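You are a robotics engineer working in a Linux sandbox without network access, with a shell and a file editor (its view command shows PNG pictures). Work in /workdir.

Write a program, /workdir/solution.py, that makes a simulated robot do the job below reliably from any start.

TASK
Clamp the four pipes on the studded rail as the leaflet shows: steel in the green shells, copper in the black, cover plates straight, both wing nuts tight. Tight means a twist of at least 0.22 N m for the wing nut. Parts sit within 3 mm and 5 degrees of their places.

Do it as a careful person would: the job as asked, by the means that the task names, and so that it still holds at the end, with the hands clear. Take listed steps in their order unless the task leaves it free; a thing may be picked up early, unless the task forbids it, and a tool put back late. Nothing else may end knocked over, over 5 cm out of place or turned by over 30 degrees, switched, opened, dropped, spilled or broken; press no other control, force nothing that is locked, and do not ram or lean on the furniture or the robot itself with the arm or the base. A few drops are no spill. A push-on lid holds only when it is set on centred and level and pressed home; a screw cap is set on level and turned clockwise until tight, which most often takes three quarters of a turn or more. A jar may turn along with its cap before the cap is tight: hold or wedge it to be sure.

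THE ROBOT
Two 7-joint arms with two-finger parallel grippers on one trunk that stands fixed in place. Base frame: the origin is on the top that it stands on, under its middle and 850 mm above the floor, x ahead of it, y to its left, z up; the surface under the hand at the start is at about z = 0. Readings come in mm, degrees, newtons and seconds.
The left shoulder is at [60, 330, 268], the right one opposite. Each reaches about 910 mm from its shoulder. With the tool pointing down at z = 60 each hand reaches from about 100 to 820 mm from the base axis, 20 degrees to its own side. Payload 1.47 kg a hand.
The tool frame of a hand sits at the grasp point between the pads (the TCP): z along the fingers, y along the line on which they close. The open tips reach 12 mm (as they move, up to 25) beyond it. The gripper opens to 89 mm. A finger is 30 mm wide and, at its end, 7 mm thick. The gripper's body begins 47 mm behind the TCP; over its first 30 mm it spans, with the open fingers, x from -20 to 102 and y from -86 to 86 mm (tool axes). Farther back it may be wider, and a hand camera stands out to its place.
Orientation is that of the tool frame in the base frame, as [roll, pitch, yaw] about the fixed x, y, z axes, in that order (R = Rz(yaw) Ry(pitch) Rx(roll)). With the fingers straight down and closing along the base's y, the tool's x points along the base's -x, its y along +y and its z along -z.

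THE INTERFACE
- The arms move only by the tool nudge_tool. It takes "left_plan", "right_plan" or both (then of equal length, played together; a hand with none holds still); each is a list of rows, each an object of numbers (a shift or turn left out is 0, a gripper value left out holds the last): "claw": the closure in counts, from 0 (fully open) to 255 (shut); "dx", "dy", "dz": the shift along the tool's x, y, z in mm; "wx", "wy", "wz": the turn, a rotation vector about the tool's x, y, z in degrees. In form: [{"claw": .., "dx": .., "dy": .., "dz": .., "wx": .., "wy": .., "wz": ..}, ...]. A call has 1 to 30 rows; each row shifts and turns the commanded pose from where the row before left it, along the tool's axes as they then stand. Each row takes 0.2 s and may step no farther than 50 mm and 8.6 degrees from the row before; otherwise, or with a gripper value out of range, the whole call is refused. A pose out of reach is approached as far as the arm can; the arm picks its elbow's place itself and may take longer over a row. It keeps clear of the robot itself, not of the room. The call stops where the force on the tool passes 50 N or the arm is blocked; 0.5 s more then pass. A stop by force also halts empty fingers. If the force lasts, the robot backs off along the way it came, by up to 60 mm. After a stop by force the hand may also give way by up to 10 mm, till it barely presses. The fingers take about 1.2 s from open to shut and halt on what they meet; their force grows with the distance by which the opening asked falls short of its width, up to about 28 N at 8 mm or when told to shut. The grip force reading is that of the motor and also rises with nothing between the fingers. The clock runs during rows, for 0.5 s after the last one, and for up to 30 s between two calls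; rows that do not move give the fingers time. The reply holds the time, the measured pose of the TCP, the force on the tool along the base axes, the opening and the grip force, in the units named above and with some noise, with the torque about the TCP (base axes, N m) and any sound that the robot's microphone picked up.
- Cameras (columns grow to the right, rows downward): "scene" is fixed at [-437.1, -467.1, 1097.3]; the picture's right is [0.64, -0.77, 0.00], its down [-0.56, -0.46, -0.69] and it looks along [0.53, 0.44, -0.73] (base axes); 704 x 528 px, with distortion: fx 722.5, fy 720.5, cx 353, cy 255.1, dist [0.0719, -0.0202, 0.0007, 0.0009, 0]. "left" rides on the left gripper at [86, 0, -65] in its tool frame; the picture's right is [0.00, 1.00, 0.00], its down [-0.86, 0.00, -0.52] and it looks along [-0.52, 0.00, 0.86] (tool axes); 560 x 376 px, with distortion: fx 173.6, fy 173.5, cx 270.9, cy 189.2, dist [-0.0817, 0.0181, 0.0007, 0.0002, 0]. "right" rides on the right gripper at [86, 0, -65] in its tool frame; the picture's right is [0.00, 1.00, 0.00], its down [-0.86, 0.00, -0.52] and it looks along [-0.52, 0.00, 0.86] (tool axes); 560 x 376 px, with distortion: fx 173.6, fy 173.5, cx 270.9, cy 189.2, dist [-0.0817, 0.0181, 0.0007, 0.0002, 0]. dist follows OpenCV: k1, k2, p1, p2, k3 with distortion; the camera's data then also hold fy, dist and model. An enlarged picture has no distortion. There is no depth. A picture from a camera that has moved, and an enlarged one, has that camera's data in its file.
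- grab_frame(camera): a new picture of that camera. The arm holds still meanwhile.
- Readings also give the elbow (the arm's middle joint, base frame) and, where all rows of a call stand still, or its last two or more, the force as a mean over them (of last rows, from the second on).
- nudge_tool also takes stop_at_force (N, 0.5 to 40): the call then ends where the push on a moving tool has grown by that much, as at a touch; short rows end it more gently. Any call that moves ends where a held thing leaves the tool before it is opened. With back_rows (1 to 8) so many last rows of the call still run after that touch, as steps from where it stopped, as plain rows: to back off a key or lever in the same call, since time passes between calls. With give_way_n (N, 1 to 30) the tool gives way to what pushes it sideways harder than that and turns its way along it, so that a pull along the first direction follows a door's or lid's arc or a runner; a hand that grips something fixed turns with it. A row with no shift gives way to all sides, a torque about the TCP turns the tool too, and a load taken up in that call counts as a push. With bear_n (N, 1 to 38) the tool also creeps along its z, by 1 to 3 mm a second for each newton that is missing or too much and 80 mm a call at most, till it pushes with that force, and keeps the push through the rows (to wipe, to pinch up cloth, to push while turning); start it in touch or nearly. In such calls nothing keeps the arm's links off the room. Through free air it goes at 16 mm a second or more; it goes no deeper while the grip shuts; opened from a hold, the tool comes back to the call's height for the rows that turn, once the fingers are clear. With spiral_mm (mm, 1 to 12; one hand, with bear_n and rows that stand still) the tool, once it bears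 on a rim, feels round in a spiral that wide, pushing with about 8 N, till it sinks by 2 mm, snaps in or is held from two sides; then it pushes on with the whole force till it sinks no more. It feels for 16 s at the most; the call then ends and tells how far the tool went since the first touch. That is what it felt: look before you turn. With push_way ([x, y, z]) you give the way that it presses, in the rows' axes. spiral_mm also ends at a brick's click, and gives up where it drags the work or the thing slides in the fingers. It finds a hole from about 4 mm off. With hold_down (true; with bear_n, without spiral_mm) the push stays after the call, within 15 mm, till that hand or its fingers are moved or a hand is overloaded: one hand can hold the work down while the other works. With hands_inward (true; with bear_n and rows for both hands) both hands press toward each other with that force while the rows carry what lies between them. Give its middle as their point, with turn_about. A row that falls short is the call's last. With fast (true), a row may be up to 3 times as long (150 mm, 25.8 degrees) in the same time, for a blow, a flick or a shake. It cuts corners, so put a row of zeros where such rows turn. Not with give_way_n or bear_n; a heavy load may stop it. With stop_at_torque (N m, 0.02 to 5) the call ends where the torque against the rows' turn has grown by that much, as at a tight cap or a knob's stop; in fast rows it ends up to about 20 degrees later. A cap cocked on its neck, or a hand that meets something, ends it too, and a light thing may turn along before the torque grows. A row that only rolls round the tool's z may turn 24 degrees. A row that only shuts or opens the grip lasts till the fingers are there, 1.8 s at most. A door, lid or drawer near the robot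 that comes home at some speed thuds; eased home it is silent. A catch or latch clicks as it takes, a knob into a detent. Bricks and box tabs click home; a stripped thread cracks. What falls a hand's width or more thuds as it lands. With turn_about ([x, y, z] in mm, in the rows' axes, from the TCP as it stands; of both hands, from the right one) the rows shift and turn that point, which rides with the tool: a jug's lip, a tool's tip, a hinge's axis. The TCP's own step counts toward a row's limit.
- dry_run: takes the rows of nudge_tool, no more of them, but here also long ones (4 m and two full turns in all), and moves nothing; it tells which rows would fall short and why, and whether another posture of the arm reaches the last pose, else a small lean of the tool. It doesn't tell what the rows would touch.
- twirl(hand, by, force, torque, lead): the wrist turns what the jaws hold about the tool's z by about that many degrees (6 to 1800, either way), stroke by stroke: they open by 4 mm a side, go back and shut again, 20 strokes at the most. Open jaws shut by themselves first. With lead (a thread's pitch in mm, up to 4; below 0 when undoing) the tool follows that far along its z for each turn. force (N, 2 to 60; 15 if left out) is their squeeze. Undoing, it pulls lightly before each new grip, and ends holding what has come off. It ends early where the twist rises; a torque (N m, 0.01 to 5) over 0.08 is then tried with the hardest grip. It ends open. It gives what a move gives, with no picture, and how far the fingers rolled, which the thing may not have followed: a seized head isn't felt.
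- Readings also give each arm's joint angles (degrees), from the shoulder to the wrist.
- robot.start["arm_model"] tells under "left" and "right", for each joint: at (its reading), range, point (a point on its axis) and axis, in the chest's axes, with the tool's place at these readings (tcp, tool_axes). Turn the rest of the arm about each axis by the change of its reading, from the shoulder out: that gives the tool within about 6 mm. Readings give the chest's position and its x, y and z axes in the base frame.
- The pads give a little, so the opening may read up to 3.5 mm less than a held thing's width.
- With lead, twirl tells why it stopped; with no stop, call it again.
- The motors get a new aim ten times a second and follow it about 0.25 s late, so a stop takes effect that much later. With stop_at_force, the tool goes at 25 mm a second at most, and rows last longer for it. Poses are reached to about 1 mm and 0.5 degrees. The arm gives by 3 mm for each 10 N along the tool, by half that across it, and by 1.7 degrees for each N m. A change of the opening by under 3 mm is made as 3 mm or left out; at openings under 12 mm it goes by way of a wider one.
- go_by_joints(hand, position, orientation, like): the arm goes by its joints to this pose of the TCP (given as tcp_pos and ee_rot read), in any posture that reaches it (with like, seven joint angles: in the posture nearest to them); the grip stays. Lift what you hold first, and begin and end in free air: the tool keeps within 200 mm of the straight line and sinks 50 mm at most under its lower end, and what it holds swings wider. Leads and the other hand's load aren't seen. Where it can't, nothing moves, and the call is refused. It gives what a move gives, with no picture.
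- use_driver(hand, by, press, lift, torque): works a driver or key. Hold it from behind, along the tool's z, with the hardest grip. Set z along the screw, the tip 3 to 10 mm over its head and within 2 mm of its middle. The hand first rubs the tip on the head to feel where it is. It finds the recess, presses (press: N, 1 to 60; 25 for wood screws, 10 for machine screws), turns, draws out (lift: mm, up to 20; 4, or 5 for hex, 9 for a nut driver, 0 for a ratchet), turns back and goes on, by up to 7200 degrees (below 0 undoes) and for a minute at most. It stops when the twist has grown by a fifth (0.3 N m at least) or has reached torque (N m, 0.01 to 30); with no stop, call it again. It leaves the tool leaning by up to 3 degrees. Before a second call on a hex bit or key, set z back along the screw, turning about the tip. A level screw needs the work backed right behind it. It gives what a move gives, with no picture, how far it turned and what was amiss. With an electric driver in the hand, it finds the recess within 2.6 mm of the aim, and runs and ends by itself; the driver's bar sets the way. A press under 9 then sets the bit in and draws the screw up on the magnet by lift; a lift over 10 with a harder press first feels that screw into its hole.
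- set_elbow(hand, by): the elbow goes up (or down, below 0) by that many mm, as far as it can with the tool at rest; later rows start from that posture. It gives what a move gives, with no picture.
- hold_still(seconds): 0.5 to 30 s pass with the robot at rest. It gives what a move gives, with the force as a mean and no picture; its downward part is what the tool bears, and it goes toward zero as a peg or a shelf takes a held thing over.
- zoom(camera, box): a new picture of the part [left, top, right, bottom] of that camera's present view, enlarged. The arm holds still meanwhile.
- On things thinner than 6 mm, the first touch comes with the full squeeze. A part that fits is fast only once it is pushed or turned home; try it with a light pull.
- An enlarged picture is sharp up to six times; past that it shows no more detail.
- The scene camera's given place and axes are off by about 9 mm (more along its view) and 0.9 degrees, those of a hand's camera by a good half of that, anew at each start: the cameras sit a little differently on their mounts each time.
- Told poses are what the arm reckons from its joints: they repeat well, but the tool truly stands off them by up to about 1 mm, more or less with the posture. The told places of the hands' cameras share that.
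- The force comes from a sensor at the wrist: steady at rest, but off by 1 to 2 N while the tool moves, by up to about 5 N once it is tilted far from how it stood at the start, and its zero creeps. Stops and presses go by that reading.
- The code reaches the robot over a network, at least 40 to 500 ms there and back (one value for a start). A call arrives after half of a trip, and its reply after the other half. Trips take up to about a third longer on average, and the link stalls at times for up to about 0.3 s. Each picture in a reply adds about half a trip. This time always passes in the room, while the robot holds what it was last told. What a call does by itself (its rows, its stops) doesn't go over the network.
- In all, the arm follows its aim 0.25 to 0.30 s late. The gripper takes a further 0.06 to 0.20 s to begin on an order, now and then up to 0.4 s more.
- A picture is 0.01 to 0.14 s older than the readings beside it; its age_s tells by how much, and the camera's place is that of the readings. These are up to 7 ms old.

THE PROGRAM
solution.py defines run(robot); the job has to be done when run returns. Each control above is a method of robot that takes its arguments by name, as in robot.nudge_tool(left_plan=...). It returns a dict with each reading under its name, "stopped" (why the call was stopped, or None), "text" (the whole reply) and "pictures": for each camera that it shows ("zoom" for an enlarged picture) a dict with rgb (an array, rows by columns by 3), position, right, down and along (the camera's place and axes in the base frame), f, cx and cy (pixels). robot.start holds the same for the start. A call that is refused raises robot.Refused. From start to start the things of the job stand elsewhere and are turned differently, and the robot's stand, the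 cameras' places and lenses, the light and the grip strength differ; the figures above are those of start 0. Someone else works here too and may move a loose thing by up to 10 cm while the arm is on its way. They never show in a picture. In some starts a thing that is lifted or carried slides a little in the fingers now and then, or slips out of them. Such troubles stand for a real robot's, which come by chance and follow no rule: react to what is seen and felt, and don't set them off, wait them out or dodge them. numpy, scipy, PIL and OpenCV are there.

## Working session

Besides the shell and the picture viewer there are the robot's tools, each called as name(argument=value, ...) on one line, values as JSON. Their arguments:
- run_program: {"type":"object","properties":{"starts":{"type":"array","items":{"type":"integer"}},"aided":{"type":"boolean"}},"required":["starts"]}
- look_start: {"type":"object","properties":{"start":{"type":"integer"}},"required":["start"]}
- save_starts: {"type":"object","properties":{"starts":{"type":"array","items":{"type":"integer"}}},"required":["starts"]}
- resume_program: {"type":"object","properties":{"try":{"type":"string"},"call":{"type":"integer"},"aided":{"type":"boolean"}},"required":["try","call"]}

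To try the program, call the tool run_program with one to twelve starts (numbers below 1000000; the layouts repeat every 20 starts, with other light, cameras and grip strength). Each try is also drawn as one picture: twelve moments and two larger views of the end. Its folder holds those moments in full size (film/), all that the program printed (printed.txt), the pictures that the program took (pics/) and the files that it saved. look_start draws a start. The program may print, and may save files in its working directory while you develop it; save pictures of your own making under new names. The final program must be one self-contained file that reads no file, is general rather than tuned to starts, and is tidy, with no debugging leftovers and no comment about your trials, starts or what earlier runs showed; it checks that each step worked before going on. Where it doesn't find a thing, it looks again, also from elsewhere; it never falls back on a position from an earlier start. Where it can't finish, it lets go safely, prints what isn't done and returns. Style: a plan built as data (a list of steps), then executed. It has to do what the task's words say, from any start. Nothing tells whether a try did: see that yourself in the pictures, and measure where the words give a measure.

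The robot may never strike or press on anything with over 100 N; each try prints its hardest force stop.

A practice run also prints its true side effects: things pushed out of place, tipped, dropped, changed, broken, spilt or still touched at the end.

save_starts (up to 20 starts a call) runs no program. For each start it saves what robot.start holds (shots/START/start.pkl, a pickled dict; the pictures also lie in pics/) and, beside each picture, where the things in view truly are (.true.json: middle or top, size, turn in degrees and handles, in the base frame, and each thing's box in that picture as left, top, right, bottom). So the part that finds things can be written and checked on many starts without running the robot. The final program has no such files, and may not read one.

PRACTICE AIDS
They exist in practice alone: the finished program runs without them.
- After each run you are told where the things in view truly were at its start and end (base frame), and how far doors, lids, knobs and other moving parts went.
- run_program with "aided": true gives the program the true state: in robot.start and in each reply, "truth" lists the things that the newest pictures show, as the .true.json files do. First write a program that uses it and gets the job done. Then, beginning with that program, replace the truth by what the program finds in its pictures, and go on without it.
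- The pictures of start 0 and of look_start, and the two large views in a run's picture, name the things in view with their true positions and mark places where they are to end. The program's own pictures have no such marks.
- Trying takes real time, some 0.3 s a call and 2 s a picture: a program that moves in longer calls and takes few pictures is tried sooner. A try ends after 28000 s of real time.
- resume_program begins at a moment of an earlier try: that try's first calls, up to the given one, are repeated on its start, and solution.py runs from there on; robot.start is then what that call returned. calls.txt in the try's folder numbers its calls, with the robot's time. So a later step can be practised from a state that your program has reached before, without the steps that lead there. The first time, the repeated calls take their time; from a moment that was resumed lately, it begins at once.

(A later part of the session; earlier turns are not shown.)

```bash
cd /workdir; cat src/g_handle.py
```

```text
# ---------------------------------------------------------------- taking and putting

def look_at(hand, part, margin):
    return snap(hand, apply(part.pose, part.kind.shape.corners), margin)


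def nearest_twin(kind, pose, like):
    return min((pose @ twin for twin in kind.twins), key=lambda twin: apart(twin, like)[1])


def fit_on_rail(cell, view, part, pose):
    """The fit of a part near a level pose on the rail."""
    kind, solids = part.kind, [solid for other in cell.parts if other is not part for solid in other.solids()]
    if kind.is_pipe:
        return fit_pipe(view, kind, pose, solids, 20, 1.5)
    fits = [fit_part(view, kind, pose @ turn(z=yaw), solids, [2, 2, 0.01, 0.01, 0.01, 5], [3, 2, 1.2, 0.8, 0.6]) for yaw in (0, 9, -9)]
    return max(fits, key=lambda fit: fit.evidence)


def remeasure(cell, hand, part, radius):
    """Measures a part anew from where the hand is; it is lost if it does not show within the radius."""
    kind, view = part.kind, look_at(hand, part, radius + 8)
    if part.pose[2, 3] > SEAT:
        fit = fit_on_rail(cell, view, part, part.pose)
    else:
        fit = identify(cell, view, kind, part.pose[:3, 3], radius, part.pose, part)
    if fit.quality > kind.least:
        part.pose = nearest_twin(kind, fit.pose, part.pose)
    elif kind.is_pipe or part.pose[2, 3] < SEAT:       # what is on a stud cannot have left it
        cell.lose(part)
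        raise Trouble(f'the {kind.name} is not where it was')


def grasp(hand, part, grip):
    """Goes in along the fingers and shuts them on the part."""
    tool, opening = part.pose @ grip.pose, hand.gap
    short, narrow = (1.5, max(grip.width - 3.7, 1.5)) if grip.final else (5, 3)      # any hold will do to lay a nut elsewhere
    hand.approach(tool @ shift(z=-30))
    if not hand.feel(tool, 5) or apart(hand.pose, tool)[0] < short:
        hand.shut()
        if narrow < hand.gap < grip.width + short + 0.5:
            x, _, z, _, pitch, _ = untwist(inverse(hand.pose) @ tool)
            hand.load, hand.load_pose = part, twist([x, 0, z, 0, pitch, 0]) @ inverse(grip.pose)
            return
        hand.open(opening)
    hand.retreat(tool @ shift(z=-HOVER))
    raise Trouble(f'the fingers did not get hold of the {part.kind.name}')


def seen_in_hand(hand, slides=()):
    """The load's pose in the tool's frame, as the camera shows it; a slide (down, and tipped) has to fit clearly better than none."""
    part, pose = hand.load, hand.pose @ hand.load_pose
    if part.kind.is_pipe:
        return hand.load_pose
    view = snap(hand, apply(pose, part.kind.shape.corners), 12)
    guesses = [nudged(pose, [0, 0, down, 0, tipped, 0], hand.pose) for down, tipped in ((0, 0), *slides)]
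    fits = [fit_part(view, part.kind, guess, [], [3, 0.3, 2, 0.5, 5, 1], [4, 3, 2, 1.2, 0.8, 0.6], hand.pose) for guess in guesses]
    return inverse(hand.pose) @ max(fits, key=lambda fit: fit.quality + 0.14 * (fit is fits[0])).pose


def take(cell, part, carry, lift=None):
    hand, grip, planned = carry.hand, carry.grip, part.pose
    hand.open(carry.opening)
    hand.travel(way_in(planned @ grip.pose), carry.taking)
    remeasure(cell, hand, part, 12)
    room = finger_room(cell.solids(part), (part.pose @ grip.pose)[None], [hand.gap, grip.width])[0]
    if max(apart(planned, part.pose)) > 9 or room < -0.5:
        raise Trouble(f'the {part.kind.name} needs another grip')
    grasp(hand, part, grip)
    hand.load_origin, hand.load_seen = part.pose, seen_in_hand(hand)
    hand.retreat(shift(z=lift or headroom(part.kind, part.pose)) @ hand.aim)


def bring(hand, goal, like):
    """Carries the load to above a goal, and allows for its sliding in the fingers on the way."""
    kind = hand.load.kind
    hand.travel(way_down(kind, goal, inverse(hand.load_pose)), like)
    seen = seen_in_hand(hand, ((4, 0), (4, 7), (4, -7)))
    distance, degrees = apart(hand.load_seen, seen)
    if distance > 1 or degrees > 1.5:
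        hand.load_pose, hand.load_seen = seen @ inverse(hand.load_seen) @ hand.load_pose, seen


def lower(hand, goal, start=12.0):
    """Lets the load down to a goal until it touches; a nut stays just short of that, or it may spring out."""
    tool = goal @ inverse(hand.load_pose)
    hand.approach(shift(z=start) @ tool)
    hand.feel(shift(z=0.5 if hand.load.kind is NUT else -2.5) @ tool, 3, 2)


def release(hand):
    """Opens a little, and draws back to where the camera sees the part."""
    rise, start = headroom(hand.load.kind, hand.load.pose), hand.aim
    hand.open(openings(hand.gap)[1])
    if start[2, 2] > -0.99:
        hand.retreat(start @ shift(z=-30))
    hand.retreat(shift(z=start[2, 3] + rise - hand.aim[2, 3]) @ hand.aim)


def put_down(cell, hand, goal, like=None):
    """Sets the load on the bench."""
    part = hand.load
    bring(hand, goal, like)
    lower(hand, goal)
    release(hand)
    part.pose = goal
    remeasure(cell, hand, part, 20)


def tug_out(cell, pipe, tug):
    """Draws a pipe along by its end; it is then looked for anew."""
    hand, way = tug.hand, (tug.goal - pipe.pose)[:3, 3] * (1, 1, 0)
    cell.pushes.append((pipe.pose[:3, 3], way))
    take(cell, pipe, tug, TUG_LIFT)
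    hand.feel(shift(*way) @ hand.aim, 8)
    hand.feel(shift(z=-LIFT) @ hand.aim, 3, 2)
    release(hand)
    cell.lose(pipe)


def rake_out(cell, part, rake):
    """Pushes a part to where it can be taken; unless the camera has it close by, it is then looked for anew."""
    hand, poker, planned = rake.hand, rake.poker, part.pose
    watched = not (poker.pipe or part.kind.is_pipe)
    take(cell, poker.pipe, poker.fetch) if poker.pipe else hand.open(30)
    hand.travel(rake.poses()[:1], rake.posture)
    if watched:
        remeasure(cell, hand, part, 12)
        if apart(planned, part.pose)[0] > 4:
            raise Trouble(f'the {part.kind.name} needs another push')
    if not poker.pipe:
        hand.shut()
    cell.pushes.append((part.pose[:3, 3], rake.way))
    hand.approach(rake.pose(back=20))
    if not hand.feel(rake.pose(), 3, 3) or apart(hand.pose, rake.start)[0] < 2.5:
        hand.feel(rake.pose(1), 6)
        part.pose = shift(*0.6 * (hand.pose - rake.start)[:3, 3]) @ part.pose
        hand.retreat(shift(*-3 * unit(rake.way)) @ hand.aim)
    hand.retreat(hand.aim @ shift(*-poker.hover * poker.end[:3, 2]))
    if not watched:
        cell.lose(part)
    put_down(cell, hand, hand.load_origin, poker.fetch.taking) if poker.pipe else hand.open(50)
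    if watched:
        remeasure(cell, hand, part, 15 + 0.6 * np.linalg.norm(rake.way))


# ---------------------------------------------------------------- mounting

PITCH, SNUG, TIGHT = 1.25, 0.13, 0.37       # the thread's pitch, and torques in N m


def above(hand, goal):
    """How high the load is above its goal."""
    return (hand.pose @ hand.load_pose)[2, 3] - goal[2, 3]


def pecks(hand, goal):
    """Sets the load on the stud's tip, at its goal and then round it; yields how far the stud goes into its hole."""
    rim = STUD_TIP - goal[2, 3] + hand.load.kind.shape.half[2]
    for x, y in [(0, 0), *arc(0, 0, 1.6, count=7), *arc(0, 0, 3.2, count=13)]:
        hand.glide(shift(x, y, rim + 4) @ goal @ inverse(hand.load_pose))
        hand.press(4, [{}] * 13, give_way_n=1.5)
        yield rim - above(hand, goal)
        hand.retreat(shift(z=rim + 4 - above(hand, goal)) @ hand.aim)


def rail_in(cell, view):
    return fit_rail(cell, [view], view.hand.bias @ cell.rail, [2, 2, 0.01, 0.01, 0.01, 1], [4, 3, 2, 1.2, 0.8, 0.6]).pose


def measure_mounted(cell, hand, part):
    """The poses of a part and of the rail, as one view shows both, so that the camera's errors cancel."""
    points = apply(part.pose, part.kind.shape.corners)
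    if part.kind.is_pipe:
        points = np.vstack([part.pose[:3, 3], points[(points - part.pose[:3, 3]) @ hand.pose[:3, 0] > 0]])
    view = snap(hand, points, 25)
    fit = fit_on_rail(cell, view, part, part.pose)
    if fit.quality < 0.6 * part.kind.least:
        raise Trouble(f'the {part.kind.name} does not show in its place')
    rail = rail_in(cell, view)
    distance, degrees = apart(rail, hand.bias @ cell.rail)
    if distance > 2.5 or degrees > 1:
        find_rail(cell, hand)
        rail = rail_in(cell, view)
    return fit.pose, rail


def make_sure(cell, hand, part, grip, place):
    """Checks that a part sits in its place, and sets it right if it does not."""
    for leeway in (1.2, 1.5, 1.8, 2.2):
        part.pose, rail = measure_mounted(cell, hand, part)
        goal = nearest_twin(part.kind, rail @ place, part.pose)
        distance, degrees = apart(part.pose, goal)
        along = abs((inverse(goal) @ part.pose)[0, 3])
        if distance < 3 and degrees < 2.5 and (along < leeway or not part.kind.is_pipe):
            part.pose, part.placed = cell.rail @ place, True
            return
        grip = min((other for _, other, _ in usable_grips(cell, part)), key=lambda other: sum(apart(other.pose, grip.pose)), default=grip)
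        hand.open(openings(grip.width)[1])
        hand.travel(way_in(part.pose @ grip.pose))
        grasp(hand, part, grip)
        hand.glide(shift(z=1.5) @ hand.aim)
        lower(hand, goal, 1.5)
        release(hand)
        part.pose = goal
    raise Trouble(f'the {part.kind.name} does not stay in its place')


def lay_on(cell, carry, place):
    """Mounts the shell, pipe or plate that is held, giving way to whatever guides it."""
    hand, goal = carry.hand, carry.goal
    part = hand.load
    if part.kind.is_pipe:
        hand.approach(shift(z=12) @ goal @ inverse(hand.load_pose))
        hand.press(6, [{}] * 13, give_way_n=1.5)
    elif any(depth > 4 for depth in pecks(hand, goal)):
        for _ in range(3):
            if (height := above(hand, goal) - part.kind.overreach) > 2.5:
                hand.press(4, [{}] * min(30, 5 + int(height / 1.5)), give_way_n=1.5)
    lowest, highest = (-9, 9) if part.kind.is_pipe else (-3, 5 + part.kind.overreach)     # a pipe's height in the fingers is not seen
    if not lowest < above(hand, goal) < highest:
        raise Misfit(f'the {part.kind.name} did not come to its seat')
    aside = part.pose[:2, 3] - goal[:2, 3]
    release(hand)
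    part.pose = shift(*aside) @ goal
    make_sure(cell, hand, part, carry.grip, place)


def start_thread(hand, goal):
    """Turns the nut onto its stud until it holds a light pull, and gives its pose then."""
    nut = hand.load
    for depth in pecks(hand, goal):
        if depth < 1:
            continue
        first, down = nut.pose, -UP @ hand.aim[:3, :3]
        hand.press(5, [row(spin=7.5 * down)] * 24, give_way_n=1.5, turn_about=hand.load_pose[:3, 3].tolist())
        last = nut.pose
        hand.press(3, [{}] * 5, UP, give_way_n=1.5)
        if above(hand, last) < 2.5:
            return shift(*(first + last)[:2, 3] / 2 - goal[:2, 3], last[2, 3] - goal[2, 3]) @ goal @ turn(z=180)
        hand.nudge([row(spin=-7.5 * down)] * 24)
    raise Misfit('the thread did not take')


def screw_on(cell, carry, place):
    """Mounts the nut that is held, half a turn at a time, and tightens it."""
    hand, nut, grip = carry.hand, carry.hand.load, carry.grip.pose
    nut.pose, nut.placed = start_thread(hand, carry.goal), True
    turned, torque = 180.0, 0.0
    while torque < TIGHT:
        if turned > 172:
            hand.open(50)
            hand.nudge([{'wz': -22.5}] * 8)
            nut.pose, turned, idle, snug = nut.pose @ turn(z=180), turned - 180, hand.read('wrist_torque')[2], torque > SNUG / 2
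            hand.glide(shift(z=1) @ nut.pose @ grip)
            hand.shut()
        start = hand.pose
        if snug:
            hand.nudge([{'wz': 2.5}] * 2 + [{}] * 2)
        else:
            snug = hand.nudge([{'wz': 12, 'dz': PITCH / 30}] * 15, stop_at_torque=SNUG)
        degrees = (untwist(inverse(start) @ hand.pose)[5] + 90) % 360 - 90
        nut.pose, turned = nut.pose @ twist([0, 0, -PITCH * degrees / 360, 0, 0, -degrees]), turned + degrees
        torque = hand.read('wrist_torque')[2] - idle
        if nut.pose[2, 3] < carry.goal[2, 3] - 3:
            raise Trouble('the wing nut does not get tight')
    hand.open(50)
    hand.retreat(shift(z=HOVER) @ hand.aim)
    if nut.pose[2, 3] > carry.goal[2, 3] + 3:
        raise Trouble('the wing nut jams above its seat')
```

```bash
cd /workdir; cat src/h_job.py
```

```text
# ---------------------------------------------------------------- the job

def choose_part(cell, step):
    """The part that is easiest to bring to a step's place, and the carry, pull or push that comes next for it."""
    kind, goals = step.kind, step.goals(cell)
    if cell.count(kind) < kind.count:
        survey(cell, [kind], cell.last_seen.get(kind))
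    parts = sorted((part for part in cell.parts if part.kind is kind and not part.placed),
                   key=lambda part: (part.pose[2, 3] < SEAT, round(overturn(part.pose, goals) / 45), part.pose[1, 3]))
    parts = [part for part in parts if overturn(part.pose, goals) < overturn(parts[0].pose, goals) + 100]
    for part in parts:
        if carry := plan_carry(cell, part, goals):
            return part, carry
    for part in parts:
        if part.pose[2, 3] < SEAT and (rake := plan_rake(cell, part)):
            return part, rake
    for part in parts:
        cell.lose(part)
    raise Impasse(f'no {kind.name} can be taken' if parts else f'no {kind.name} is to be found')


def let_go(cell, hand):
    """Puts what a hand holds back where it came from, else on a free spot, else on whatever is under it."""
    part, origin = hand.load, hand.load_origin
    elsewhere = [laid(part.kind, shift(*spot - origin[:3, 3]) @ origin, BOARD_TOP) for spot in free_spots(cell, part)]
    hand.retreat(shift(z=headroom(part.kind, part.pose)) @ hand.aim)
    for goal in [origin] * int(origin[2, 3] < SEAT and hand.load_seen is not None) + elsewhere:
        with contextlib.suppress(Trouble):
            if hand.load_seen is not None:
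                put_down(cell, hand, goal)
            else:
                hand.travel(way_down(part.kind, goal, inverse(hand.load_pose)))
                break
        if not hand.load:
            return
    any(hand.feel(shift(z=-100) @ hand.aim) for _ in range(5))
    release(hand)
    cell.lose(part)


def recover(cell):
    """Empties the hands and brings them into the clear."""
    for hand in cell.hands:
        with contextlib.suppress(Trouble):
            if hand.load:
                let_go(cell, hand)
            if finger_room(cell.solids(), hand.pose[None], [hand.gap])[0] < 10:
                hand.open(max(hand.gap, 20))
                hand.retreat(hand.aim @ shift(z=-LIFT))


def draw_out(cell, attempts=6):
    """Rakes out the parts that the fingers cannot get at, while there is still a pipe to do it with."""
    kinds = BLACK, PLATE, NUT
    for _ in range(attempts):
        for kind in kinds:
            survey(cell, [kind], cell.last_seen.get(kind))
        trapped = [part for part in cell.parts if part.kind in kinds and part.pose[2, 3] < SEAT and not usable_grips(cell, part)]
        rakes = [(part, rake) for part in trapped if not (rake := plan_rake(cell, part)) or rake.poker.pipe]
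        if not rakes:
            return
        part, rake = rakes[0]
        try:
            rake_out(cell, part, rake) if rake else cell.lose(part)
        except Trouble as trouble:
            print(f'raking: {trouble}')
            recover(cell)


@dataclass
class Chore:
    """A step that prepares others."""
    words: str
    carry_out: object


@dataclass
class Step:
    """A step that mounts one part."""
    words: str
    kind: Kind
    place: np.ndarray       # in the rail's frame
    mount: object = lay_on

    def goals(self, cell):
        turns = [turn(z=yaw) for yaw in range(0, 360, 45)] if self.kind is NUT else self.kind.twins
        return [cell.rail @ self.place @ twin for twin in turns]

    def carry_out(self, cell, attempts=20):
        done, impasses = sum(part.placed for part in cell.parts), 0
        for _ in range(attempts):
            try:
                part, move = choose_part(cell, self)
                if isinstance(move, Rake):
                    rake_out(cell, part, move)
                elif isinstance(move, Tug):
                    tug_out(cell, part, move)
                else:
                    part.shunned.append(move.grip)
                    take(cell, part, move)
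                    if move.final:
                        move.goal = move.hand.bias @ move.goal
                        bring(move.hand, move.goal, move.setting)
                        return self.mount(cell, move, self.place)
                    put_down(cell, move.hand, move.goal, move.setting)
                part.shunned.clear()
            except Trouble as trouble:
                print(f'{self.words}: {trouble}')
                recover(cell)
                impasses += isinstance(trouble, Impasse)
                if impasses > 3 or sum(part.placed for part in cell.parts) > done:
                    raise
                if isinstance(trouble, Misfit):
                    find_rail(cell, move.hand)
        raise Trouble('every attempt failed')


STUDS, FLIPPED, ALONG_RAIL = (('left', STUD_Y), ('right', -STUD_Y)), turn(x=180), turn(z=90)
PLAN = [
    Chore('board, rail and parts found', get_ready),
    *[Step(f'green shell, grooves up, on the {stud} stud', GREEN, shift(0, y, 125)) for stud, y in STUDS],
    *[Step(f'{which} steel pipe', STEEL, shift(x, 0, 134.1) @ ALONG_RAIL) for which, x in (('far', 24), ('near', -24))],
    *[Step(f'green shell, grooves down, on the {stud} stud', GREEN, shift(0, y, 143.1) @ FLIPPED) for stud, y in STUDS],
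    *[Step(f'black shell, grooves up, on the {stud} stud', BLACK, shift(0, y, 159.2)) for stud, y in STUDS],
    Chore('parts drawn out of tight places', draw_out),
    *[Step(f'{which} copper pipe', COPPER, shift(x, 0, 166.4) @ ALONG_RAIL) for which, x in (('far', 20), ('near', -20))],
    *[Step(f'black shell, grooves down, on the {stud} stud', BLACK, shift(0, y, 173.7) @ FLIPPED) for stud, y in STUDS],
    *[Step(f'cover plate on the {stud} stud', PLATE, shift(0, y, 183.3)) for stud, y in STUDS],
    *[Step(f'wing nut tight on the {stud} stud', NUT, shift(0, y, 196.3), screw_on) for stud, y in STUDS],
]


def run(robot):
    cell, to_do = Cell(robot), list(PLAN)
    try:
        while to_do:
            to_do[0].carry_out(cell)
            print(f'Done: {to_do.pop(0).words}')
    except Trouble as trouble:
        print(f'Stopped: {trouble}. Not done: {"; ".join(step.words for step in to_do)}.')
    for hand in cell.hands:
        with contextlib.suppress(Trouble):
            hand.park()
```

```bash
cd /workdir; wc -l runs/054_start222/calls.txt; tail -110 runs/054_start222/calls.txt | cut -c1-260; ls runs/054_start222; ls runs/054_start222/pics | tail -12
```

```text
430 runs/054_start222/calls.txt
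321 565.1 s nudge_tool
322 566.2 s nudge_tool
323 567.3 s nudge_tool
324 568.2 s nudge_tool
325 568.4 s zoom
326 571.5 s nudge_tool
327 574.7 s go_by_joints
328 576.7 s go_by_joints
329 576.9 s zoom
330 580.2 s nudge_tool
331 582.5 s nudge_tool
332 584.0 s nudge_tool
333 584.2 s zoom
334 585.6 s nudge_tool
335 587.4 s go_by_joints
336 587.5 s zoom
337 589.8 s nudge_tool
338 591.7 s nudge_tool
339 593.3 s nudge_tool
340 594.6 s nudge_tool
341 594.8 s zoom
342 598.6 s nudge_tool
343 601.5 s go_by_joints
344 601.7 s zoom
345 605.8 s nudge_tool
346 608.1 s nudge_tool
347 609.6 s nudge_tool
348 609.7 s zoom
349 611.2 s nudge_tool
350 613.0 s go_by_joints
351 615.4 s go_by_joints
352 615.6 s zoom
353 617.9 s nudge_tool
354 619.8 s nudge_tool
355 621.0 s nudge_tool
356 622.1 s nudge_tool
357 623.2 s nudge_tool
358 623.4 s zoom
359 629.2 s nudge_tool
360 630.4 s go_by_joints
361 634.0 s go_by_joints
362 636.8 s go_by_joints
363 639.5 s go_by_joints
364 640.8 s go_by_joints
365 640.9 s zoom
366 644.2 s nudge_tool
367 646.5 s nudge_tool
368 648.0 s nudge_tool
369 648.1 s zoom
370 649.7 s nudge_tool
371 651.5 s go_by_joints
372 653.5 s go_by_joints
373 653.6 s zoom
374 654.9 s nudge_tool
375 658.2 s nudge_tool
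376 663.7 s nudge_tool
377 665.4 s nudge_tool
378 667.1 s nudge_tool
379 669.4 s nudge_tool
380 670.3 s nudge_tool
381 672.0 s nudge_tool
382 676.4 s nudge_tool
383 678.4 s nudge_tool
384 680.9 s nudge_tool
385 681.8 s nudge_tool
386 683.4 s nudge_tool
387 687.1 s nudge_tool
388 688.6 s nudge_tool
389 690.9 s nudge_tool
390 691.8 s nudge_tool
391 693.5 s nudge_tool
392 697.9 s nudge_tool
393 700.2 s nudge_tool
394 702.5 s nudge_tool
395 703.3 s nudge_tool
396 705.0 s nudge_tool
397 708.7 s nudge_tool
398 710.6 s nudge_tool
399 712.9 s nudge_tool
400 713.7 s nudge_tool
401 715.4 s nudge_tool
402 719.9 s nudge_tool
403 722.1 s nudge_tool
404 724.4 s nudge_tool
405 725.3 s nudge_tool
406 727.0 s nudge_tool
407 730.7 s nudge_tool
408 732.6 s nudge_tool
409 734.9 s nudge_tool
410 735.7 s nudge_tool
411 737.4 s nudge_tool
412 741.9 s nudge_tool
413 744.1 s nudge_tool
414 746.4 s nudge_tool
415 747.3 s nudge_tool
416 749.2 s nudge_tool
417 752.9 s nudge_tool
418 755.0 s nudge_tool
419 757.3 s nudge_tool
420 758.2 s nudge_tool
421 759.9 s nudge_tool
422 763.9 s nudge_tool
423 765.8 s nudge_tool
424 768.1 s nudge_tool
425 769.0 s nudge_tool
426 770.9 s nudge_tool
427 775.0 s nudge_tool
428 776.7 s nudge_tool
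429 778.0 s nudge_tool
430 780.3 s go_by_joints
calls.txt
film
film.png
pics
printed.txt
solution.py
394_zoom.json
394_zoom.png
398_zoom.json
398_zoom.png
405_zoom.json
405_zoom.png
412_zoom.json
412_zoom.png
416_zoom.json
416_zoom.png
420_zoom.json
420_zoom.png
```

```bash
cd /workdir; cat src/f_choose.py
```

```text
# ---------------------------------------------------------------- choosing a grip

EASY_REACH = (380, -150)        # round here an arm can come at a part from any side


@dataclass
class Carry:
    """One way to take a part and put it somewhere."""
    hand: Hand
    grip: Grip
    opening: float
    goal: np.ndarray
    final: bool
    taking: np.ndarray      # the arm's postures at both ends
    setting: np.ndarray


def finger_room(solids, tools, gaps, backs=(0,)):
    """How far the gripper stays from the solids at each tool pose, at these openings and distances back."""
    return room_for(solids, tools, np.vstack([gripper_balls(gap) - (0, 0, back, 0) for gap in gaps for back in backs]))


def room_for(solids, tools, balls):
    centres = apply(tools, balls[:, :3])
    middle = centres.mean((0, 1))
    reach = np.linalg.norm(centres - middle, axis=2).max() + 50
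    near = [solid for solid in solids if distance_to_boxes(middle[None], [solid])[0] < reach]
    return (distance_to_boxes(centres, near) - balls[:, 3]).min(1)


def openings(width):
    return min(width + 16, WIDE_OPEN), min(width + 8, WIDE_OPEN)


def failures(part, grip):
    """How often a grip like this one has failed on the part."""
    return sum(other.width == grip.width and apart(other.pose, grip.pose)[1] < 20 for other in part.shunned)


def usable_grips(cell, part, grips=None):
    """The grips that leave room round the fingers where the part lies, as (cost, grip, opening)."""
    solids, found = cell.solids(part), []
    grips = [grip for grip in grips or part.kind.grips if (part.pose @ grip.pose)[2, 2] < -0.45 and failures(part, grip) < 2
             and (grip.up is None or angle(grip.up, part.pose[2, :3]) < 10)]
    for width in {grip.width for grip in grips}:
        group = [grip for grip in grips if grip.width == width]
        tools = part.pose @ np.array([grip.pose for grip in group])
        shut = finger_room(solids, tools, [width])
        group, tools, shut = [grip for grip, room in zip(group, shut) if room > 0.5], tools[shut > 0.5], shut[shut > 0.5]
        for extra, opening in enumerate(openings(width) if group else ()):
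            rooms = np.minimum(shut, finger_room(solids, tools, [opening], (0, 10, 20)))
            found += [(grip.cost + 0.3 * extra + 1.5 / (room + 0.5) + 1 + tool[2, 2] + 1.5 * failures(part, grip), grip, opening)
                      for grip, tool, room in zip(group, tools, rooms) if room > 0.5]
    return sorted(found, key=lambda entry: entry[0])


def way_in(tool):
    """The poses through which the tool takes a part."""
    return [tool @ shift(z=-HOVER), tool @ shift(z=-HOVER / 2), tool, shift(z=LIFT) @ tool]


def headroom(kind, pose):
    """The height above a pose from which a part is let down, or to which it is lifted."""
    return max(STUD_TIP + 12 - (pose[2, 3] - kind.shape.half[2]), LIFT) if pose[2, 3] > SEAT else LIFT


def way_down(kind, goal, grip_pose):
    """The poses through which the tool sets a part down and leaves it; on its stud a nut is also turned."""
    tool, drop = goal @ grip_pose, headroom(kind, goal)
    turning = [tool @ turn(z=yaw) for yaw in (45, 90, 135, 185)] if kind is NUT and goal[2, 3] > SEAT else []
    return [shift(z=drop) @ tool, shift(z=drop / 2) @ tool, shift(z=1.5 + kind.overreach) @ tool, tool @ shift(z=-30), *turning]


def easiest_pair(taking, setting):
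    """The effort of a carry and its postures at both ends; a short way counts most, since the load may slip on it."""
    pairs = [(a + b + np.linalg.norm((first - last) * JOINT_WEIGHTS), first, last) for a, first in taking for b, last in setting]
    return min(pairs, key=lambda pair: pair[0])


def choose_carry(cell, part, usable, goals, final):
    """The best of the usable grips that also serves at one of the goals, or None."""
    solids, goals = cell.solids(part), np.array(goals)
    best, least, tried, trials = None, np.inf, set(), 0
    for cost, grip, opening in usable:
        if cost > least or trials > 60:
            break
        tools = goals @ grip.pose
        lean = 1 + tools[:, 2, 2]
        rooms = np.zeros(len(goals))
        steep = lean < (0.15 if final else 0.6)
        if steep.any():
            raised = shift(z=0.8 + part.kind.overreach) @ tools[steep]
            rooms[steep] = finger_room(solids, raised, [grip.width, openings(grip.width)[1]])
        costs = cost + 1.5 / (np.maximum(rooms, 0) + 1) + (15 if final else 1) * lean
        for hand in cell.hands:
            heading = hand.side, *np.round(grip.pose[:3, 1:3].ravel(), 1)
            choices = [i for i in np.argsort(costs) if rooms[i] > 0.5 and costs[i] < least and (heading, i) not in tried]
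            if not choices or heading in tried:
                continue
            trials += 1
            taking = hand.postures(way_in(part.pose @ grip.pose), gripper_balls(opening))
            if not taking:
                tried.add(heading)
            for i in choices[:8] if taking else ():
                tried.add((heading, i))
                setting = hand.postures(way_down(part.kind, goals[i], grip.pose), gripper_balls(grip.width), without=part)
                if not setting:
                    continue
                effort, first, last = easiest_pair(taking, setting)
                total = costs[i] + max(effort - 290, 0) / 200 + 0.3 * (hand.side == 'left')
                if total < least:
                    best, least = Carry(hand, grip, opening, goals[i], final, first, last), total
    return best


def room_round(cell, part, points):
    """How much room the gripper would have round a part at each of these points, which lie on one level."""
    others = [(pose, half) for pose, half in cell.solids(part) if pose[2, 3] + half[2] > points[0, 2] + 1]
    return np.minimum(distance_to_boxes(points + 6 * UP, others), distance_to_boxes(points + 70 * UP, others) - 40)


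def handiness(cell, part, points):
    return np.minimum(room_round(cell, part, points), 75) - 0.12 * np.linalg.norm(points[:, :2] - EASY_REACH, axis=1)


def free_spots(cell, part, count=3):
    """Places on the board with room all round, where a part can be put down to be taken anew."""
    grid = apply(cell.board, list(itertools.product(range(-60, 250, 15), range(-385, 385, 15), [BOARD_TOP])))
    merit = np.where(room_round(cell, part, grid) > part.kind.shape.half[0] + 8, handiness(cell, part, grid), -np.inf)
    spots = []
    while len(spots) < count and np.isfinite(merit.max()):
        spots.append(grid[np.argmax(merit)])
        merit[np.linalg.norm(grid - spots[-1], axis=1) < 70] = -np.inf
    return spots


def overturn(pose, goals):
    """By how much a part has to be tipped to stand as at one of its goals."""
    return min(angle(pose[2, :3], goal[2, :3]) for goal in goals)


def plan_carry(cell, part, goals):
    """A carry to one of the goals, or else to a free spot where the part lies better."""
    kind = part.kind
    usable = usable_grips(cell, part)
    if carry := choose_carry(cell, part, [entry for entry in usable if entry[1].final], goals, True):
        return carry
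    rests = [rest @ twin for rest in kind.rests for twin in kind.twins[:2] if abs(rest[2, 0]) < 0.01]
    upright, on_side, flipped = ([rest for rest in rests if abs(overturn(rest, goals) - tipped) < 1] for tipped in (0, 90, 180))
    rocking = [turn(x=tilt) @ upright[0] for tilt in (26, -26)]       # it falls upright from these
    stages = [(upright[:1], usable), (rocking, usable), (on_side, usable), (flipped[:1], usable)]
    if kind is NUT and overturn(part.pose, goals) > 45:
        stages = [(rocking, [entry for entry in usable if entry[1].up is not None and entry[1].cost < 1]), (on_side, usable)]
    spots = free_spots(cell, part)
    for rests, grips in stages:
        stops = [laid(kind, shift(*spot) @ turn(z=yaw) @ rest, BOARD_TOP) for spot in spots for rest in rests for yaw in range(0, 360, 45)]
        if stops and (carry := choose_carry(cell, part, grips, stops, False)):
            return carry
    return None


# ---------------------------------------------------------------- getting a part out of a tight place

TUG_LIFT = 8.0      # how far a pipe's end is raised while it is drawn along


class Tug(Carry):
    """One way to draw a pipe out by its end."""


@dataclass
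class Poker:
    """What a part is pushed with: the shut fingers, or a pipe that a hand has taken."""
    hands: list
    balls: np.ndarray
    end: np.ndarray         # its end in the tool's frame, with z pointing away from the hand
    half: np.ndarray        # half the sizes of that end
    hover: float
    pipe: Part = None
    fetch: Carry = None


@dataclass
class Rake:
    """One way to push a part over the bench."""
    poker: Poker
    hand: Hand
    start: np.ndarray       # the tool's pose behind the part
    way: np.ndarray
    posture: np.ndarray = None

    def pose(self, share=0.0, back=0.0):
        """The tool's pose after a share of the way, drawn back by a distance."""
        return shift(*share * self.way) @ self.start @ shift(*-back * self.poker.end[:3, 2])

    def poses(self):
        hover = self.poker.hover
        return [self.pose(*stage) for stage in ((0, hover), (0, hover / 2), (0, 0), (0.33, 0), (0.67, 0), (1, 0), (1, hover / 2))]


def pokers(cell, part):
    """The fingers first, and then pipes for the places that are too narrow for them."""
    yield Poker(cell.hands, gripper_balls(0), shift(z=finger_reach(0)), np.array([16, 6.7]), HOVER)
    pipes = [other for other in cell.parts if other is not part and other.kind.is_pipe and other.pose[2, 3] < SEAT]
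    for pipe, side in itertools.product(sorted(pipes, key=lambda pipe: (pipe.kind is STEEL, pipe.pose[1, 3]))[:1], (1, -1)):
        usable = [entry for entry in usable_grips(cell, pipe) if side * inverse(entry[1].pose)[0, 3] > 25]
        if fetch := choose_carry(cell, pipe, usable, [pipe.pose], False):
            held, outward = inverse(fetch.grip.pose), -np.sign(fetch.grip.pose[0, 3])
            balls = np.vstack([gripper_balls(fetch.grip.width), np.c_[apply(held, pipe.kind.balls[:, :3]), pipe.kind.balls[:, 3]]])
            end = held @ shift(outward * pipe.kind.shape.half[0]) @ turn(y=90 * outward)
            yield Poker([fetch.hand], balls, end, pipe.kind.shape.half[1:], 2 * HOVER, pipe, fetch)


def slides_freely(part, way, solids, leeway):
    """Whether a shift takes a part no nearer to the solids than it is, or keeps clear of them."""
    outline = apply(part.pose, part.kind.shape.points[::7])
    distances = distance_to_boxes(outline + np.linspace(0, way, 15)[:, None], solids)
    return distances.min() > min(distances[0].min(), 3) - leeway


def handy_ways(cell, part):
    """The shifts that slide a part to a handier place, the best first."""
    start = np.r_[part.pose[:2, 3], cell.ground(part.pose[:3, 3])]
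    ways = np.array([(*way, 0) for length in (30, 60, 120) for way in arc(0, 0, length)]) @ cell.board[:3, :3].T
    gains = handiness(cell, part, start + ways) - handiness(cell, part, start[None]) - 0.05 * np.linalg.norm(ways, axis=1)
    others = [(pose, half) for pose, half in cell.solids(part) if pose[2, 3] + half[2] > start[2] + 1]
    for gain, way in sorted(zip(gains, ways), key=lambda pair: -pair[0]):
        stays_level = (cell.ground(start + way + [(*edge, 0) for edge in arc(0, 0, 15)]) <= start[2]).all()
        if gain > 0 and stays_level and slides_freely(part, way, others, 0.5):
            yield way


def could_be_taken(cell, part, way):
    """Whether a part could be taken after a shift."""
    pose, part.pose = part.pose, shift(*way) @ part.pose
    carry = choose_carry(cell, part, usable_grips(cell, part), [part.pose], False)
    part.pose = pose
    return carry is not None


def lengthwise_ways(cell, pipe):
    """The shifts along its axis that bring a pipe's middle out from between its neighbours, the shortest first."""
    for length, side in itertools.product(range(30, 151, 15), (1, -1)):
        axis = side * unit(pipe.pose[:3, 0] * (1, 1, 0))
        if slides_freely(pipe, length * axis, cell.screens(pipe), 5) and could_be_taken(cell, pipe, (length - 12) * axis):
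            yield length * axis


def free_ways(cell, part):
    """The shifts that are worth trying on a part; a pipe on the rack goes only lengthwise."""
    ways = list(itertools.islice(lengthwise_ways(cell, part), 6)) if part.kind.is_pipe else []
    if not part.kind.is_pipe or cell.ground(apply(part.pose, part.kind.shape.points)).max() <= BOARD_TOP:
        ways += itertools.islice(handy_ways(cell, part), 30)
    failed = [way for point, way in cell.pushes if np.linalg.norm(point - part.pose[:3, 3]) < 8]
    return [way for way in ways if sum(angle(way, other) < 35 for other in failed) < 2]


def plan_tug(cell, pipe, ways):
    """A pull at its leading end that takes a pipe one of these ways, or None."""
    usable, solids = usable_grips(cell, pipe, pipe.kind.end_grips), cell.solids(pipe)
    for way in [way for way in ways if abs(unit(way) @ pipe.pose[:3, 0]) > 0.85]:
        stages = np.array([shift(*share * way + TUG_LIFT * UP) @ pipe.pose for share in np.linspace(0, 1, 9)])
        leading = [(cost, grip, opening) for cost, grip, opening in usable if pipe.pose[:3, :3] @ grip.pose[:3, 3] @ way > 0
                   and finger_room(solids, stages @ grip.pose, [grip.width]).min() > 0]
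        if carry := choose_carry(cell, pipe, leading, stages[-1:], False):
            return Tug(**vars(carry))
    return None


def poses_behind(cell, part, poker, way, stances):
    """For each stance (yaw, two leans, and a place by the part), the tool's pose with the poker's end let down
    until it all but touches the part or the bench, the room that a push from there has, and its merit."""
    shape, ahead = part.kind.shape, unit(way)
    aside, points = np.cross(UP, ahead), apply(part.pose, np.vstack([shape.points[::3], shape.filling]))
    ends = np.tile(shift(*part.pose[:3, 3]), (len(stances), 1, 1))
    ends[:, :3, :3] = (Rotation.from_rotvec(stances[:, :1] * UP, degrees=True).as_matrix() @ DOWN[:3, :3]
                       @ Rotation.from_rotvec(stances[:, 1:4] * (1, 1, 0), degrees=True).as_matrix())
    ends[:, :3, 3] += stances[:, 3:] @ (-ahead, aside)
    local = (points - ends[:, None, :3, 3]) @ ends[:, :3, :3]
    under = (np.abs(local[..., :2]) < poker.half + 1.5).all(2)
    floor = part.pose[2, 3] + 2 if part.kind.is_pipe else cell.ground(part.pose[:3, 3])      # a pipe is met above the rack's lips
    height = part.pose[2, 3] - floor - np.abs(ends[:, 2, :2]) @ poker.half
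    depths = np.minimum(np.where(under, local[..., 2], 99).min(1) - 1.5, (2 - height) / ends[:, 2, 2])
    ends[:, :3, 3] += depths[:, None] * ends[:, :3, 2]
    local -= 8 * (ahead @ ends[:, :3, :3])[:, None]
    bites = np.minimum((poker.half - np.abs(local[..., :2])).min(2), depths[:, None] - local[..., 2])
    off_centre = np.abs((bites > 0) @ ((points - part.pose[:3, 3]) @ aside)) / ((bites > 0).sum(1) + 1e-6)
    rake, solids = Rake(poker, None, ends @ inverse(poker.end), way), cell.solids(part)
    shaft = poker.balls[apply(inverse(poker.end), poker.balls[:, :3])[:, 2] < -12]
    rooms = np.min([bites.max(1) - 1.5, *[room_for(part.solids(), rake.pose(back=back), shaft) for back in (0, 15, 35)],
                    *[room_for(solids, pose, poker.balls) for pose in [rake.pose(back=15), *rake.poses()]]], 0)
    flatness, ample = np.abs(ends[:, :3, 1] @ ahead), 6 if part.kind.is_pipe else 1.9
    return rake.start, rooms, 3 * np.minimum(rooms, ample) + bites.max(1) / 2 + flatness - 2 * ends[:, 2, 2] - off_centre / 4


def best_poses_behind(cell, part, poker, way):
    """The poses from which a push has room, the best first, found by trying stances at random and improving the best."""
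    size = part.kind.shape.half[0]
    width = min(np.abs(part.kind.shape.corners @ part.pose[:3, :3].T @ np.cross(UP, unit(way))).max() + 16, size)
    stances, found = cell.random.uniform((-180, -55, -55, -size, -width), (180, 55, 55, size + 30, width), (800, 5)), []
    for need in (-25, -12, -6, -3, -1.5, 1):
        tools, rooms, merits = poses_behind(cell, part, poker, way, stances)
        found += zip(merits[rooms > 1], tools[rooms > 1])
        if rooms.max() < need:
            break
        stances = np.repeat(stances[np.argsort(-merits)[:30]], 10, 0)
        stances += cell.random.normal(0, (6, 4, 4, 2, 3), stances.shape)
    chosen = []
    for _, tool in sorted(found, key=lambda entry: -entry[0]):
        if len(chosen) < 10 and all(apart(tool, other)[1] > 15 for other in chosen):
            chosen.append(tool)
    return chosen


def plan_rake(cell, part):
    """A pull or push that leaves a part where it is easier to take, or None."""
    ways = free_ways(cell, part)
    if part.kind.is_pipe and (tug := plan_tug(cell, part, ways)):
        return tug
    for poker in pokers(cell, part):
        for way in ways:
            for tool, hand in itertools.product(best_poses_behind(cell, part, poker, way), poker.hands):
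                rake = Rake(poker, hand, tool, way)
                if postures := hand.postures(rake.poses(), poker.balls, without=part):
                    rake.posture = postures[0][1]
                    return rake
    return None
```

```bash
cd /workdir; for s in 212 213 218 220; do echo == $s; tail -150 runs/054_start$s/calls.txt | awk '{printf "%s:%.1f%s ", $1, $2-p, ($4=="nudge_tool"?"":substr($4,1,1)); p=$2} END{print ""}'; done; grep -n "NUT\b" src/c_shapes.py | head; sed -n '/def wing/,/^$/p' src/c_shapes.py
```

```text
== 212
464:759.0 465:4.6 466:1.6 467:2.2 468:0.7 469:1.8 470:3.6 471:1.6 472:2.2 473:0.8 474:1.8 475:4.8 476:1.4 477:2.2 478:0.8 479:1.8 480:1.4 481:1.4 482:1.4 483:1.4 484:1.4 485:1.4 486:1.4 487:1.4 488:1.4 489:1.5 490:1.4 491:3.2 492:2.1g 493:0.1z 494:2.8 495:2.2 496:1.9 497:0.1z 498:1.3 499:3.1g 500:0.1z 501:2.1 502:1.8 503:1.0 504:1.0 505:0.8 506:0.1z 507:2.7 508:1.3g 509:2.5g 510:1.6g 511:3.8g 512:0.0z 513:3.0 514:2.1 515:1.4 516:0.1z 517:1.3 518:1.9g 519:0.0z 520:2.2 521:1.8 522:1.2 523:1.0 524:1.0 525:0.1z 526:4.2 527:1.3g 528:3.3g 529:3.1g 530:1.4g 531:0.1z 532:3.7 533:2.2 534:1.4 535:0.1z 536:1.4 537:1.9g 538:0.1z 539:1.1 540:3.2 541:5.4 542:1.6 543:1.4 544:2.3 545:0.8 546:1.8 547:3.6 548:1.4 549:2.2 550:0.8 551:1.8 552:3.6 553:1.8 554:2.2 555:0.8 556:1.6 557:4.0 558:2.0 559:2.2 560:0.8 561:1.8 562:4.1 563:1.6 564:2.2 565:0.8 566:1.8 567:4.0 568:1.4 569:2.1 570:0.8 571:1.8 572:3.6 573:1.4 574:2.2 575:0.8 576:1.6 577:3.6 578:1.4 579:2.2 580:0.8 581:1.6 582:4.0 583:2.0 584:2.4 585:0.8 586:1.8 587:3.6 588:1.6 589:2.2 590:0.8 591:1.6 592:4.0 593:1.4 594:2.2 595:1.0 596:1.6 597:3.6 598:1.3 599:2.4 600:0.8 601:1.7 602:1.4 603:1.4 604:1.4 605:1.4 606:1.4 607:1.4 608:1.4 609:1.3 610:1.5 611:1.5 612:1.5 613:2.6g 
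== 213
402:808.5 403:1.7 404:2.7 405:1.2 406:1.9 407:4.0 408:1.6 409:2.5 410:1.1 411:1.9 412:4.7 413:2.6 414:2.4 415:1.2 416:2.0 417:1.3 418:1.7 419:1.7 420:1.7 421:1.7 422:1.7 423:1.7 424:1.7 425:1.9 426:2.4 427:3.5 428:2.0g 429:2.4g 430:0.4z 431:3.2 432:2.5 433:1.8 434:0.3z 435:1.7 436:3.8g 437:0.3z 438:2.5 439:2.1 440:1.5 441:1.5 442:0.3z 443:3.8 444:2.5g 445:2.6g 446:2.5g 447:1.3g 448:0.3z 449:3.4 450:2.5 451:2.4 452:0.3z 453:1.7 454:4.0g 455:2.8g 456:2.0g 457:2.2g 458:0.4z 459:2.5 460:2.1 461:1.5 462:1.4 463:1.4 464:0.4z 465:4.8 466:1.6g 467:3.7g 468:0.3z 469:3.3 470:2.5 471:1.7 472:0.3z 473:1.7 474:1.5g 475:2.4g 476:0.3z 477:1.5 478:3.5 479:1.1 480:1.0 481:3.5 482:5.7 483:1.9 484:2.2 485:2.5 486:1.1 487:2.1 488:3.9 489:1.9 490:2.7 491:1.0 492:2.2 493:3.9 494:1.8 495:2.6 496:1.2 497:1.9 498:3.9 499:1.6 500:2.6 501:1.0 502:2.1 503:4.3 504:2.1 505:2.7 506:1.2 507:2.3 508:4.1 509:2.1 510:2.5 511:1.0 512:2.1 513:5.1 514:2.5 515:2.5 516:1.1 517:2.1 518:3.8 519:1.9 520:2.5 521:1.1 522:2.1 523:3.9 524:1.9 525:2.4 526:1.2 527:1.9 528:4.0 529:1.6 530:2.6 531:1.0 532:2.3 533:4.8 534:2.7 535:2.5 536:1.0 537:2.1 538:4.6 539:2.7 540:2.5 541:1.1 542:1.8 543:1.5 544:1.8 545:1.7 546:1.8 547:1.7 548:1.7 549:1.7 550:1.7 551:2.9g 
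== 218
441:762.7 442:2.2 443:0.9 444:1.9 445:3.6 446:1.7 447:2.2 448:0.9 449:1.9 450:3.6 451:1.7 452:2.3 453:0.8 454:1.7 455:1.5 456:1.4 457:1.5 458:1.5 459:1.4 460:1.5 461:1.5 462:1.4 463:1.5 464:1.7 465:1.4 466:2.0 467:2.5g 468:3.5g 469:0.1z 470:2.0 471:2.4 472:1.9 473:1.5 474:1.7 475:0.1z 476:2.8 477:2.4g 478:1.9g 479:0.1z 480:2.2 481:2.4 482:2.1 483:3.9 484:0.8 485:1.5 486:1.7 487:0.1z 488:5.5g 489:0.1z 490:3.0 491:2.2 492:2.1 493:0.1z 494:1.3 495:1.5g 496:1.7g 497:0.1z 498:2.2 499:1.9 500:1.3 501:1.0 502:1.1 503:0.1z 504:5.0 505:3.8g 506:2.9g 507:1.4g 508:0.1z 509:3.7 510:2.2 511:1.5 512:0.1z 513:1.4 514:2.7g 515:0.1z 516:1.4 517:3.2 518:5.5 519:1.7 520:2.5 521:2.3 522:0.9 523:1.7 524:3.6 525:1.5 526:2.2 527:0.9 528:1.9 529:3.6 530:1.5 531:2.3 532:0.8 533:1.9 534:3.7 535:1.6 536:2.3 537:0.9 538:1.6 539:3.7 540:1.5 541:2.2 542:0.9 543:2.1 544:3.7 545:1.4 546:2.3 547:0.9 548:1.8 549:3.7 550:1.7 551:2.2 552:0.9 553:1.9 554:3.6 555:1.7 556:2.2 557:0.9 558:1.9 559:3.6 560:1.5 561:2.3 562:0.8 563:1.9 564:4.1 565:1.6 566:2.3 567:0.8 568:1.9 569:3.7 570:1.6 571:2.3 572:0.9 573:1.6 574:4.1 575:2.1 576:2.3 577:0.8 578:1.9 579:1.4 580:1.5 581:1.5 582:1.5 583:1.4 584:1.5 585:1.5 586:1.4 587:1.5 588:1.4 589:1.7 590:1.9g 
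== 220
406:758.4 407:1.0 408:2.0 409:3.8 410:1.6 411:2.4 412:0.9 413:1.8 414:3.8 415:1.6 416:2.4 417:1.0 418:1.9 419:4.2 420:1.6 421:2.5 422:1.0 423:2.0 424:3.7 425:1.6 426:2.4 427:1.0 428:2.0 429:4.1 430:1.8 431:2.4 432:1.0 433:1.8 434:3.8 435:1.7 436:2.4 437:1.0 438:1.8 439:1.6 440:1.5 441:1.6 442:1.6 443:1.6 444:1.6 445:1.6 446:1.5 447:1.8 448:1.6 449:2.5 450:2.2g 451:2.4g 452:2.3g 453:0.2z 454:3.3 455:2.3 456:2.1 457:0.3z 458:1.6 459:5.1g 460:2.8g 461:0.3z 462:2.4 463:2.0 464:1.2 465:1.2 466:1.2 467:0.2z 468:4.8 469:3.0g 470:2.1g 471:0.2z 472:3.3 473:2.3 474:1.6 475:0.3z 476:1.7 477:2.3g 478:1.4g 479:0.2z 480:1.4 481:3.4 482:5.6 483:1.8 484:1.8 485:2.4 486:0.9 487:2.0 488:4.2 489:1.6 490:2.4 491:0.9 492:2.4 493:4.2 494:1.6 495:2.5 496:1.0 497:1.8 498:4.6 499:1.8 500:2.3 501:1.0 502:1.8 503:3.8 504:1.8 505:2.3 506:1.0 507:1.8 508:3.8 509:1.6 510:2.4 511:0.9 512:2.0 513:5.0 514:2.0 515:2.4 516:1.0 517:1.7 518:3.8 519:1.6 520:2.5 521:1.0 522:1.8 523:3.9 524:1.8 525:2.4 526:1.0 527:2.0 528:3.7 529:1.8 530:2.4 531:1.0 532:2.0 533:4.6 534:1.8 535:2.3 536:1.0 537:1.8 538:4.2 539:1.8 540:2.4 541:0.9 542:2.0 543:1.6 544:1.6 545:1.6 546:1.6 547:1.5 548:1.6 549:1.6 550:1.6 551:1.6 552:1.8 553:1.5 554:1.8g 555:2.5g 
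222:PLATE, NUT = plate_kind(), nut_kind()
def wing_end_grips(shape):
    """Grips on the ends of a lying nut's wings, so deep that they also catch a wing that has sunk to the ground."""
    leans = (0, 23, 0.0), (0, 15, 0.2), (0, 7, 0.4), (15, 6, 4.0), (30, 2, 4.0), (45, 0, 4.0), (60, -2, 4.3)
    for tilt, twin, side, camera, (lean, beyond, cost) in itertools.product((90, 120), HALF_TURN, (0, 180), (90, -90), leans):
        nut = turn(x=tilt) @ twin
        ground = shift(0, apply(nut, (0, 0, 4))[1], apply(nut, shape.corners)[:, 2].min() + 0.7)
        corner = turn(z=side) @ shift(y=beyond) @ turn(x=-lean) @ shift(0, -15.5, finger_reach(40.8))
        yield Grip(inverse(nut) @ ground @ corner @ turn(z=camera) @ DOWN, 40.8, cost, False, nut[2, :3])
```

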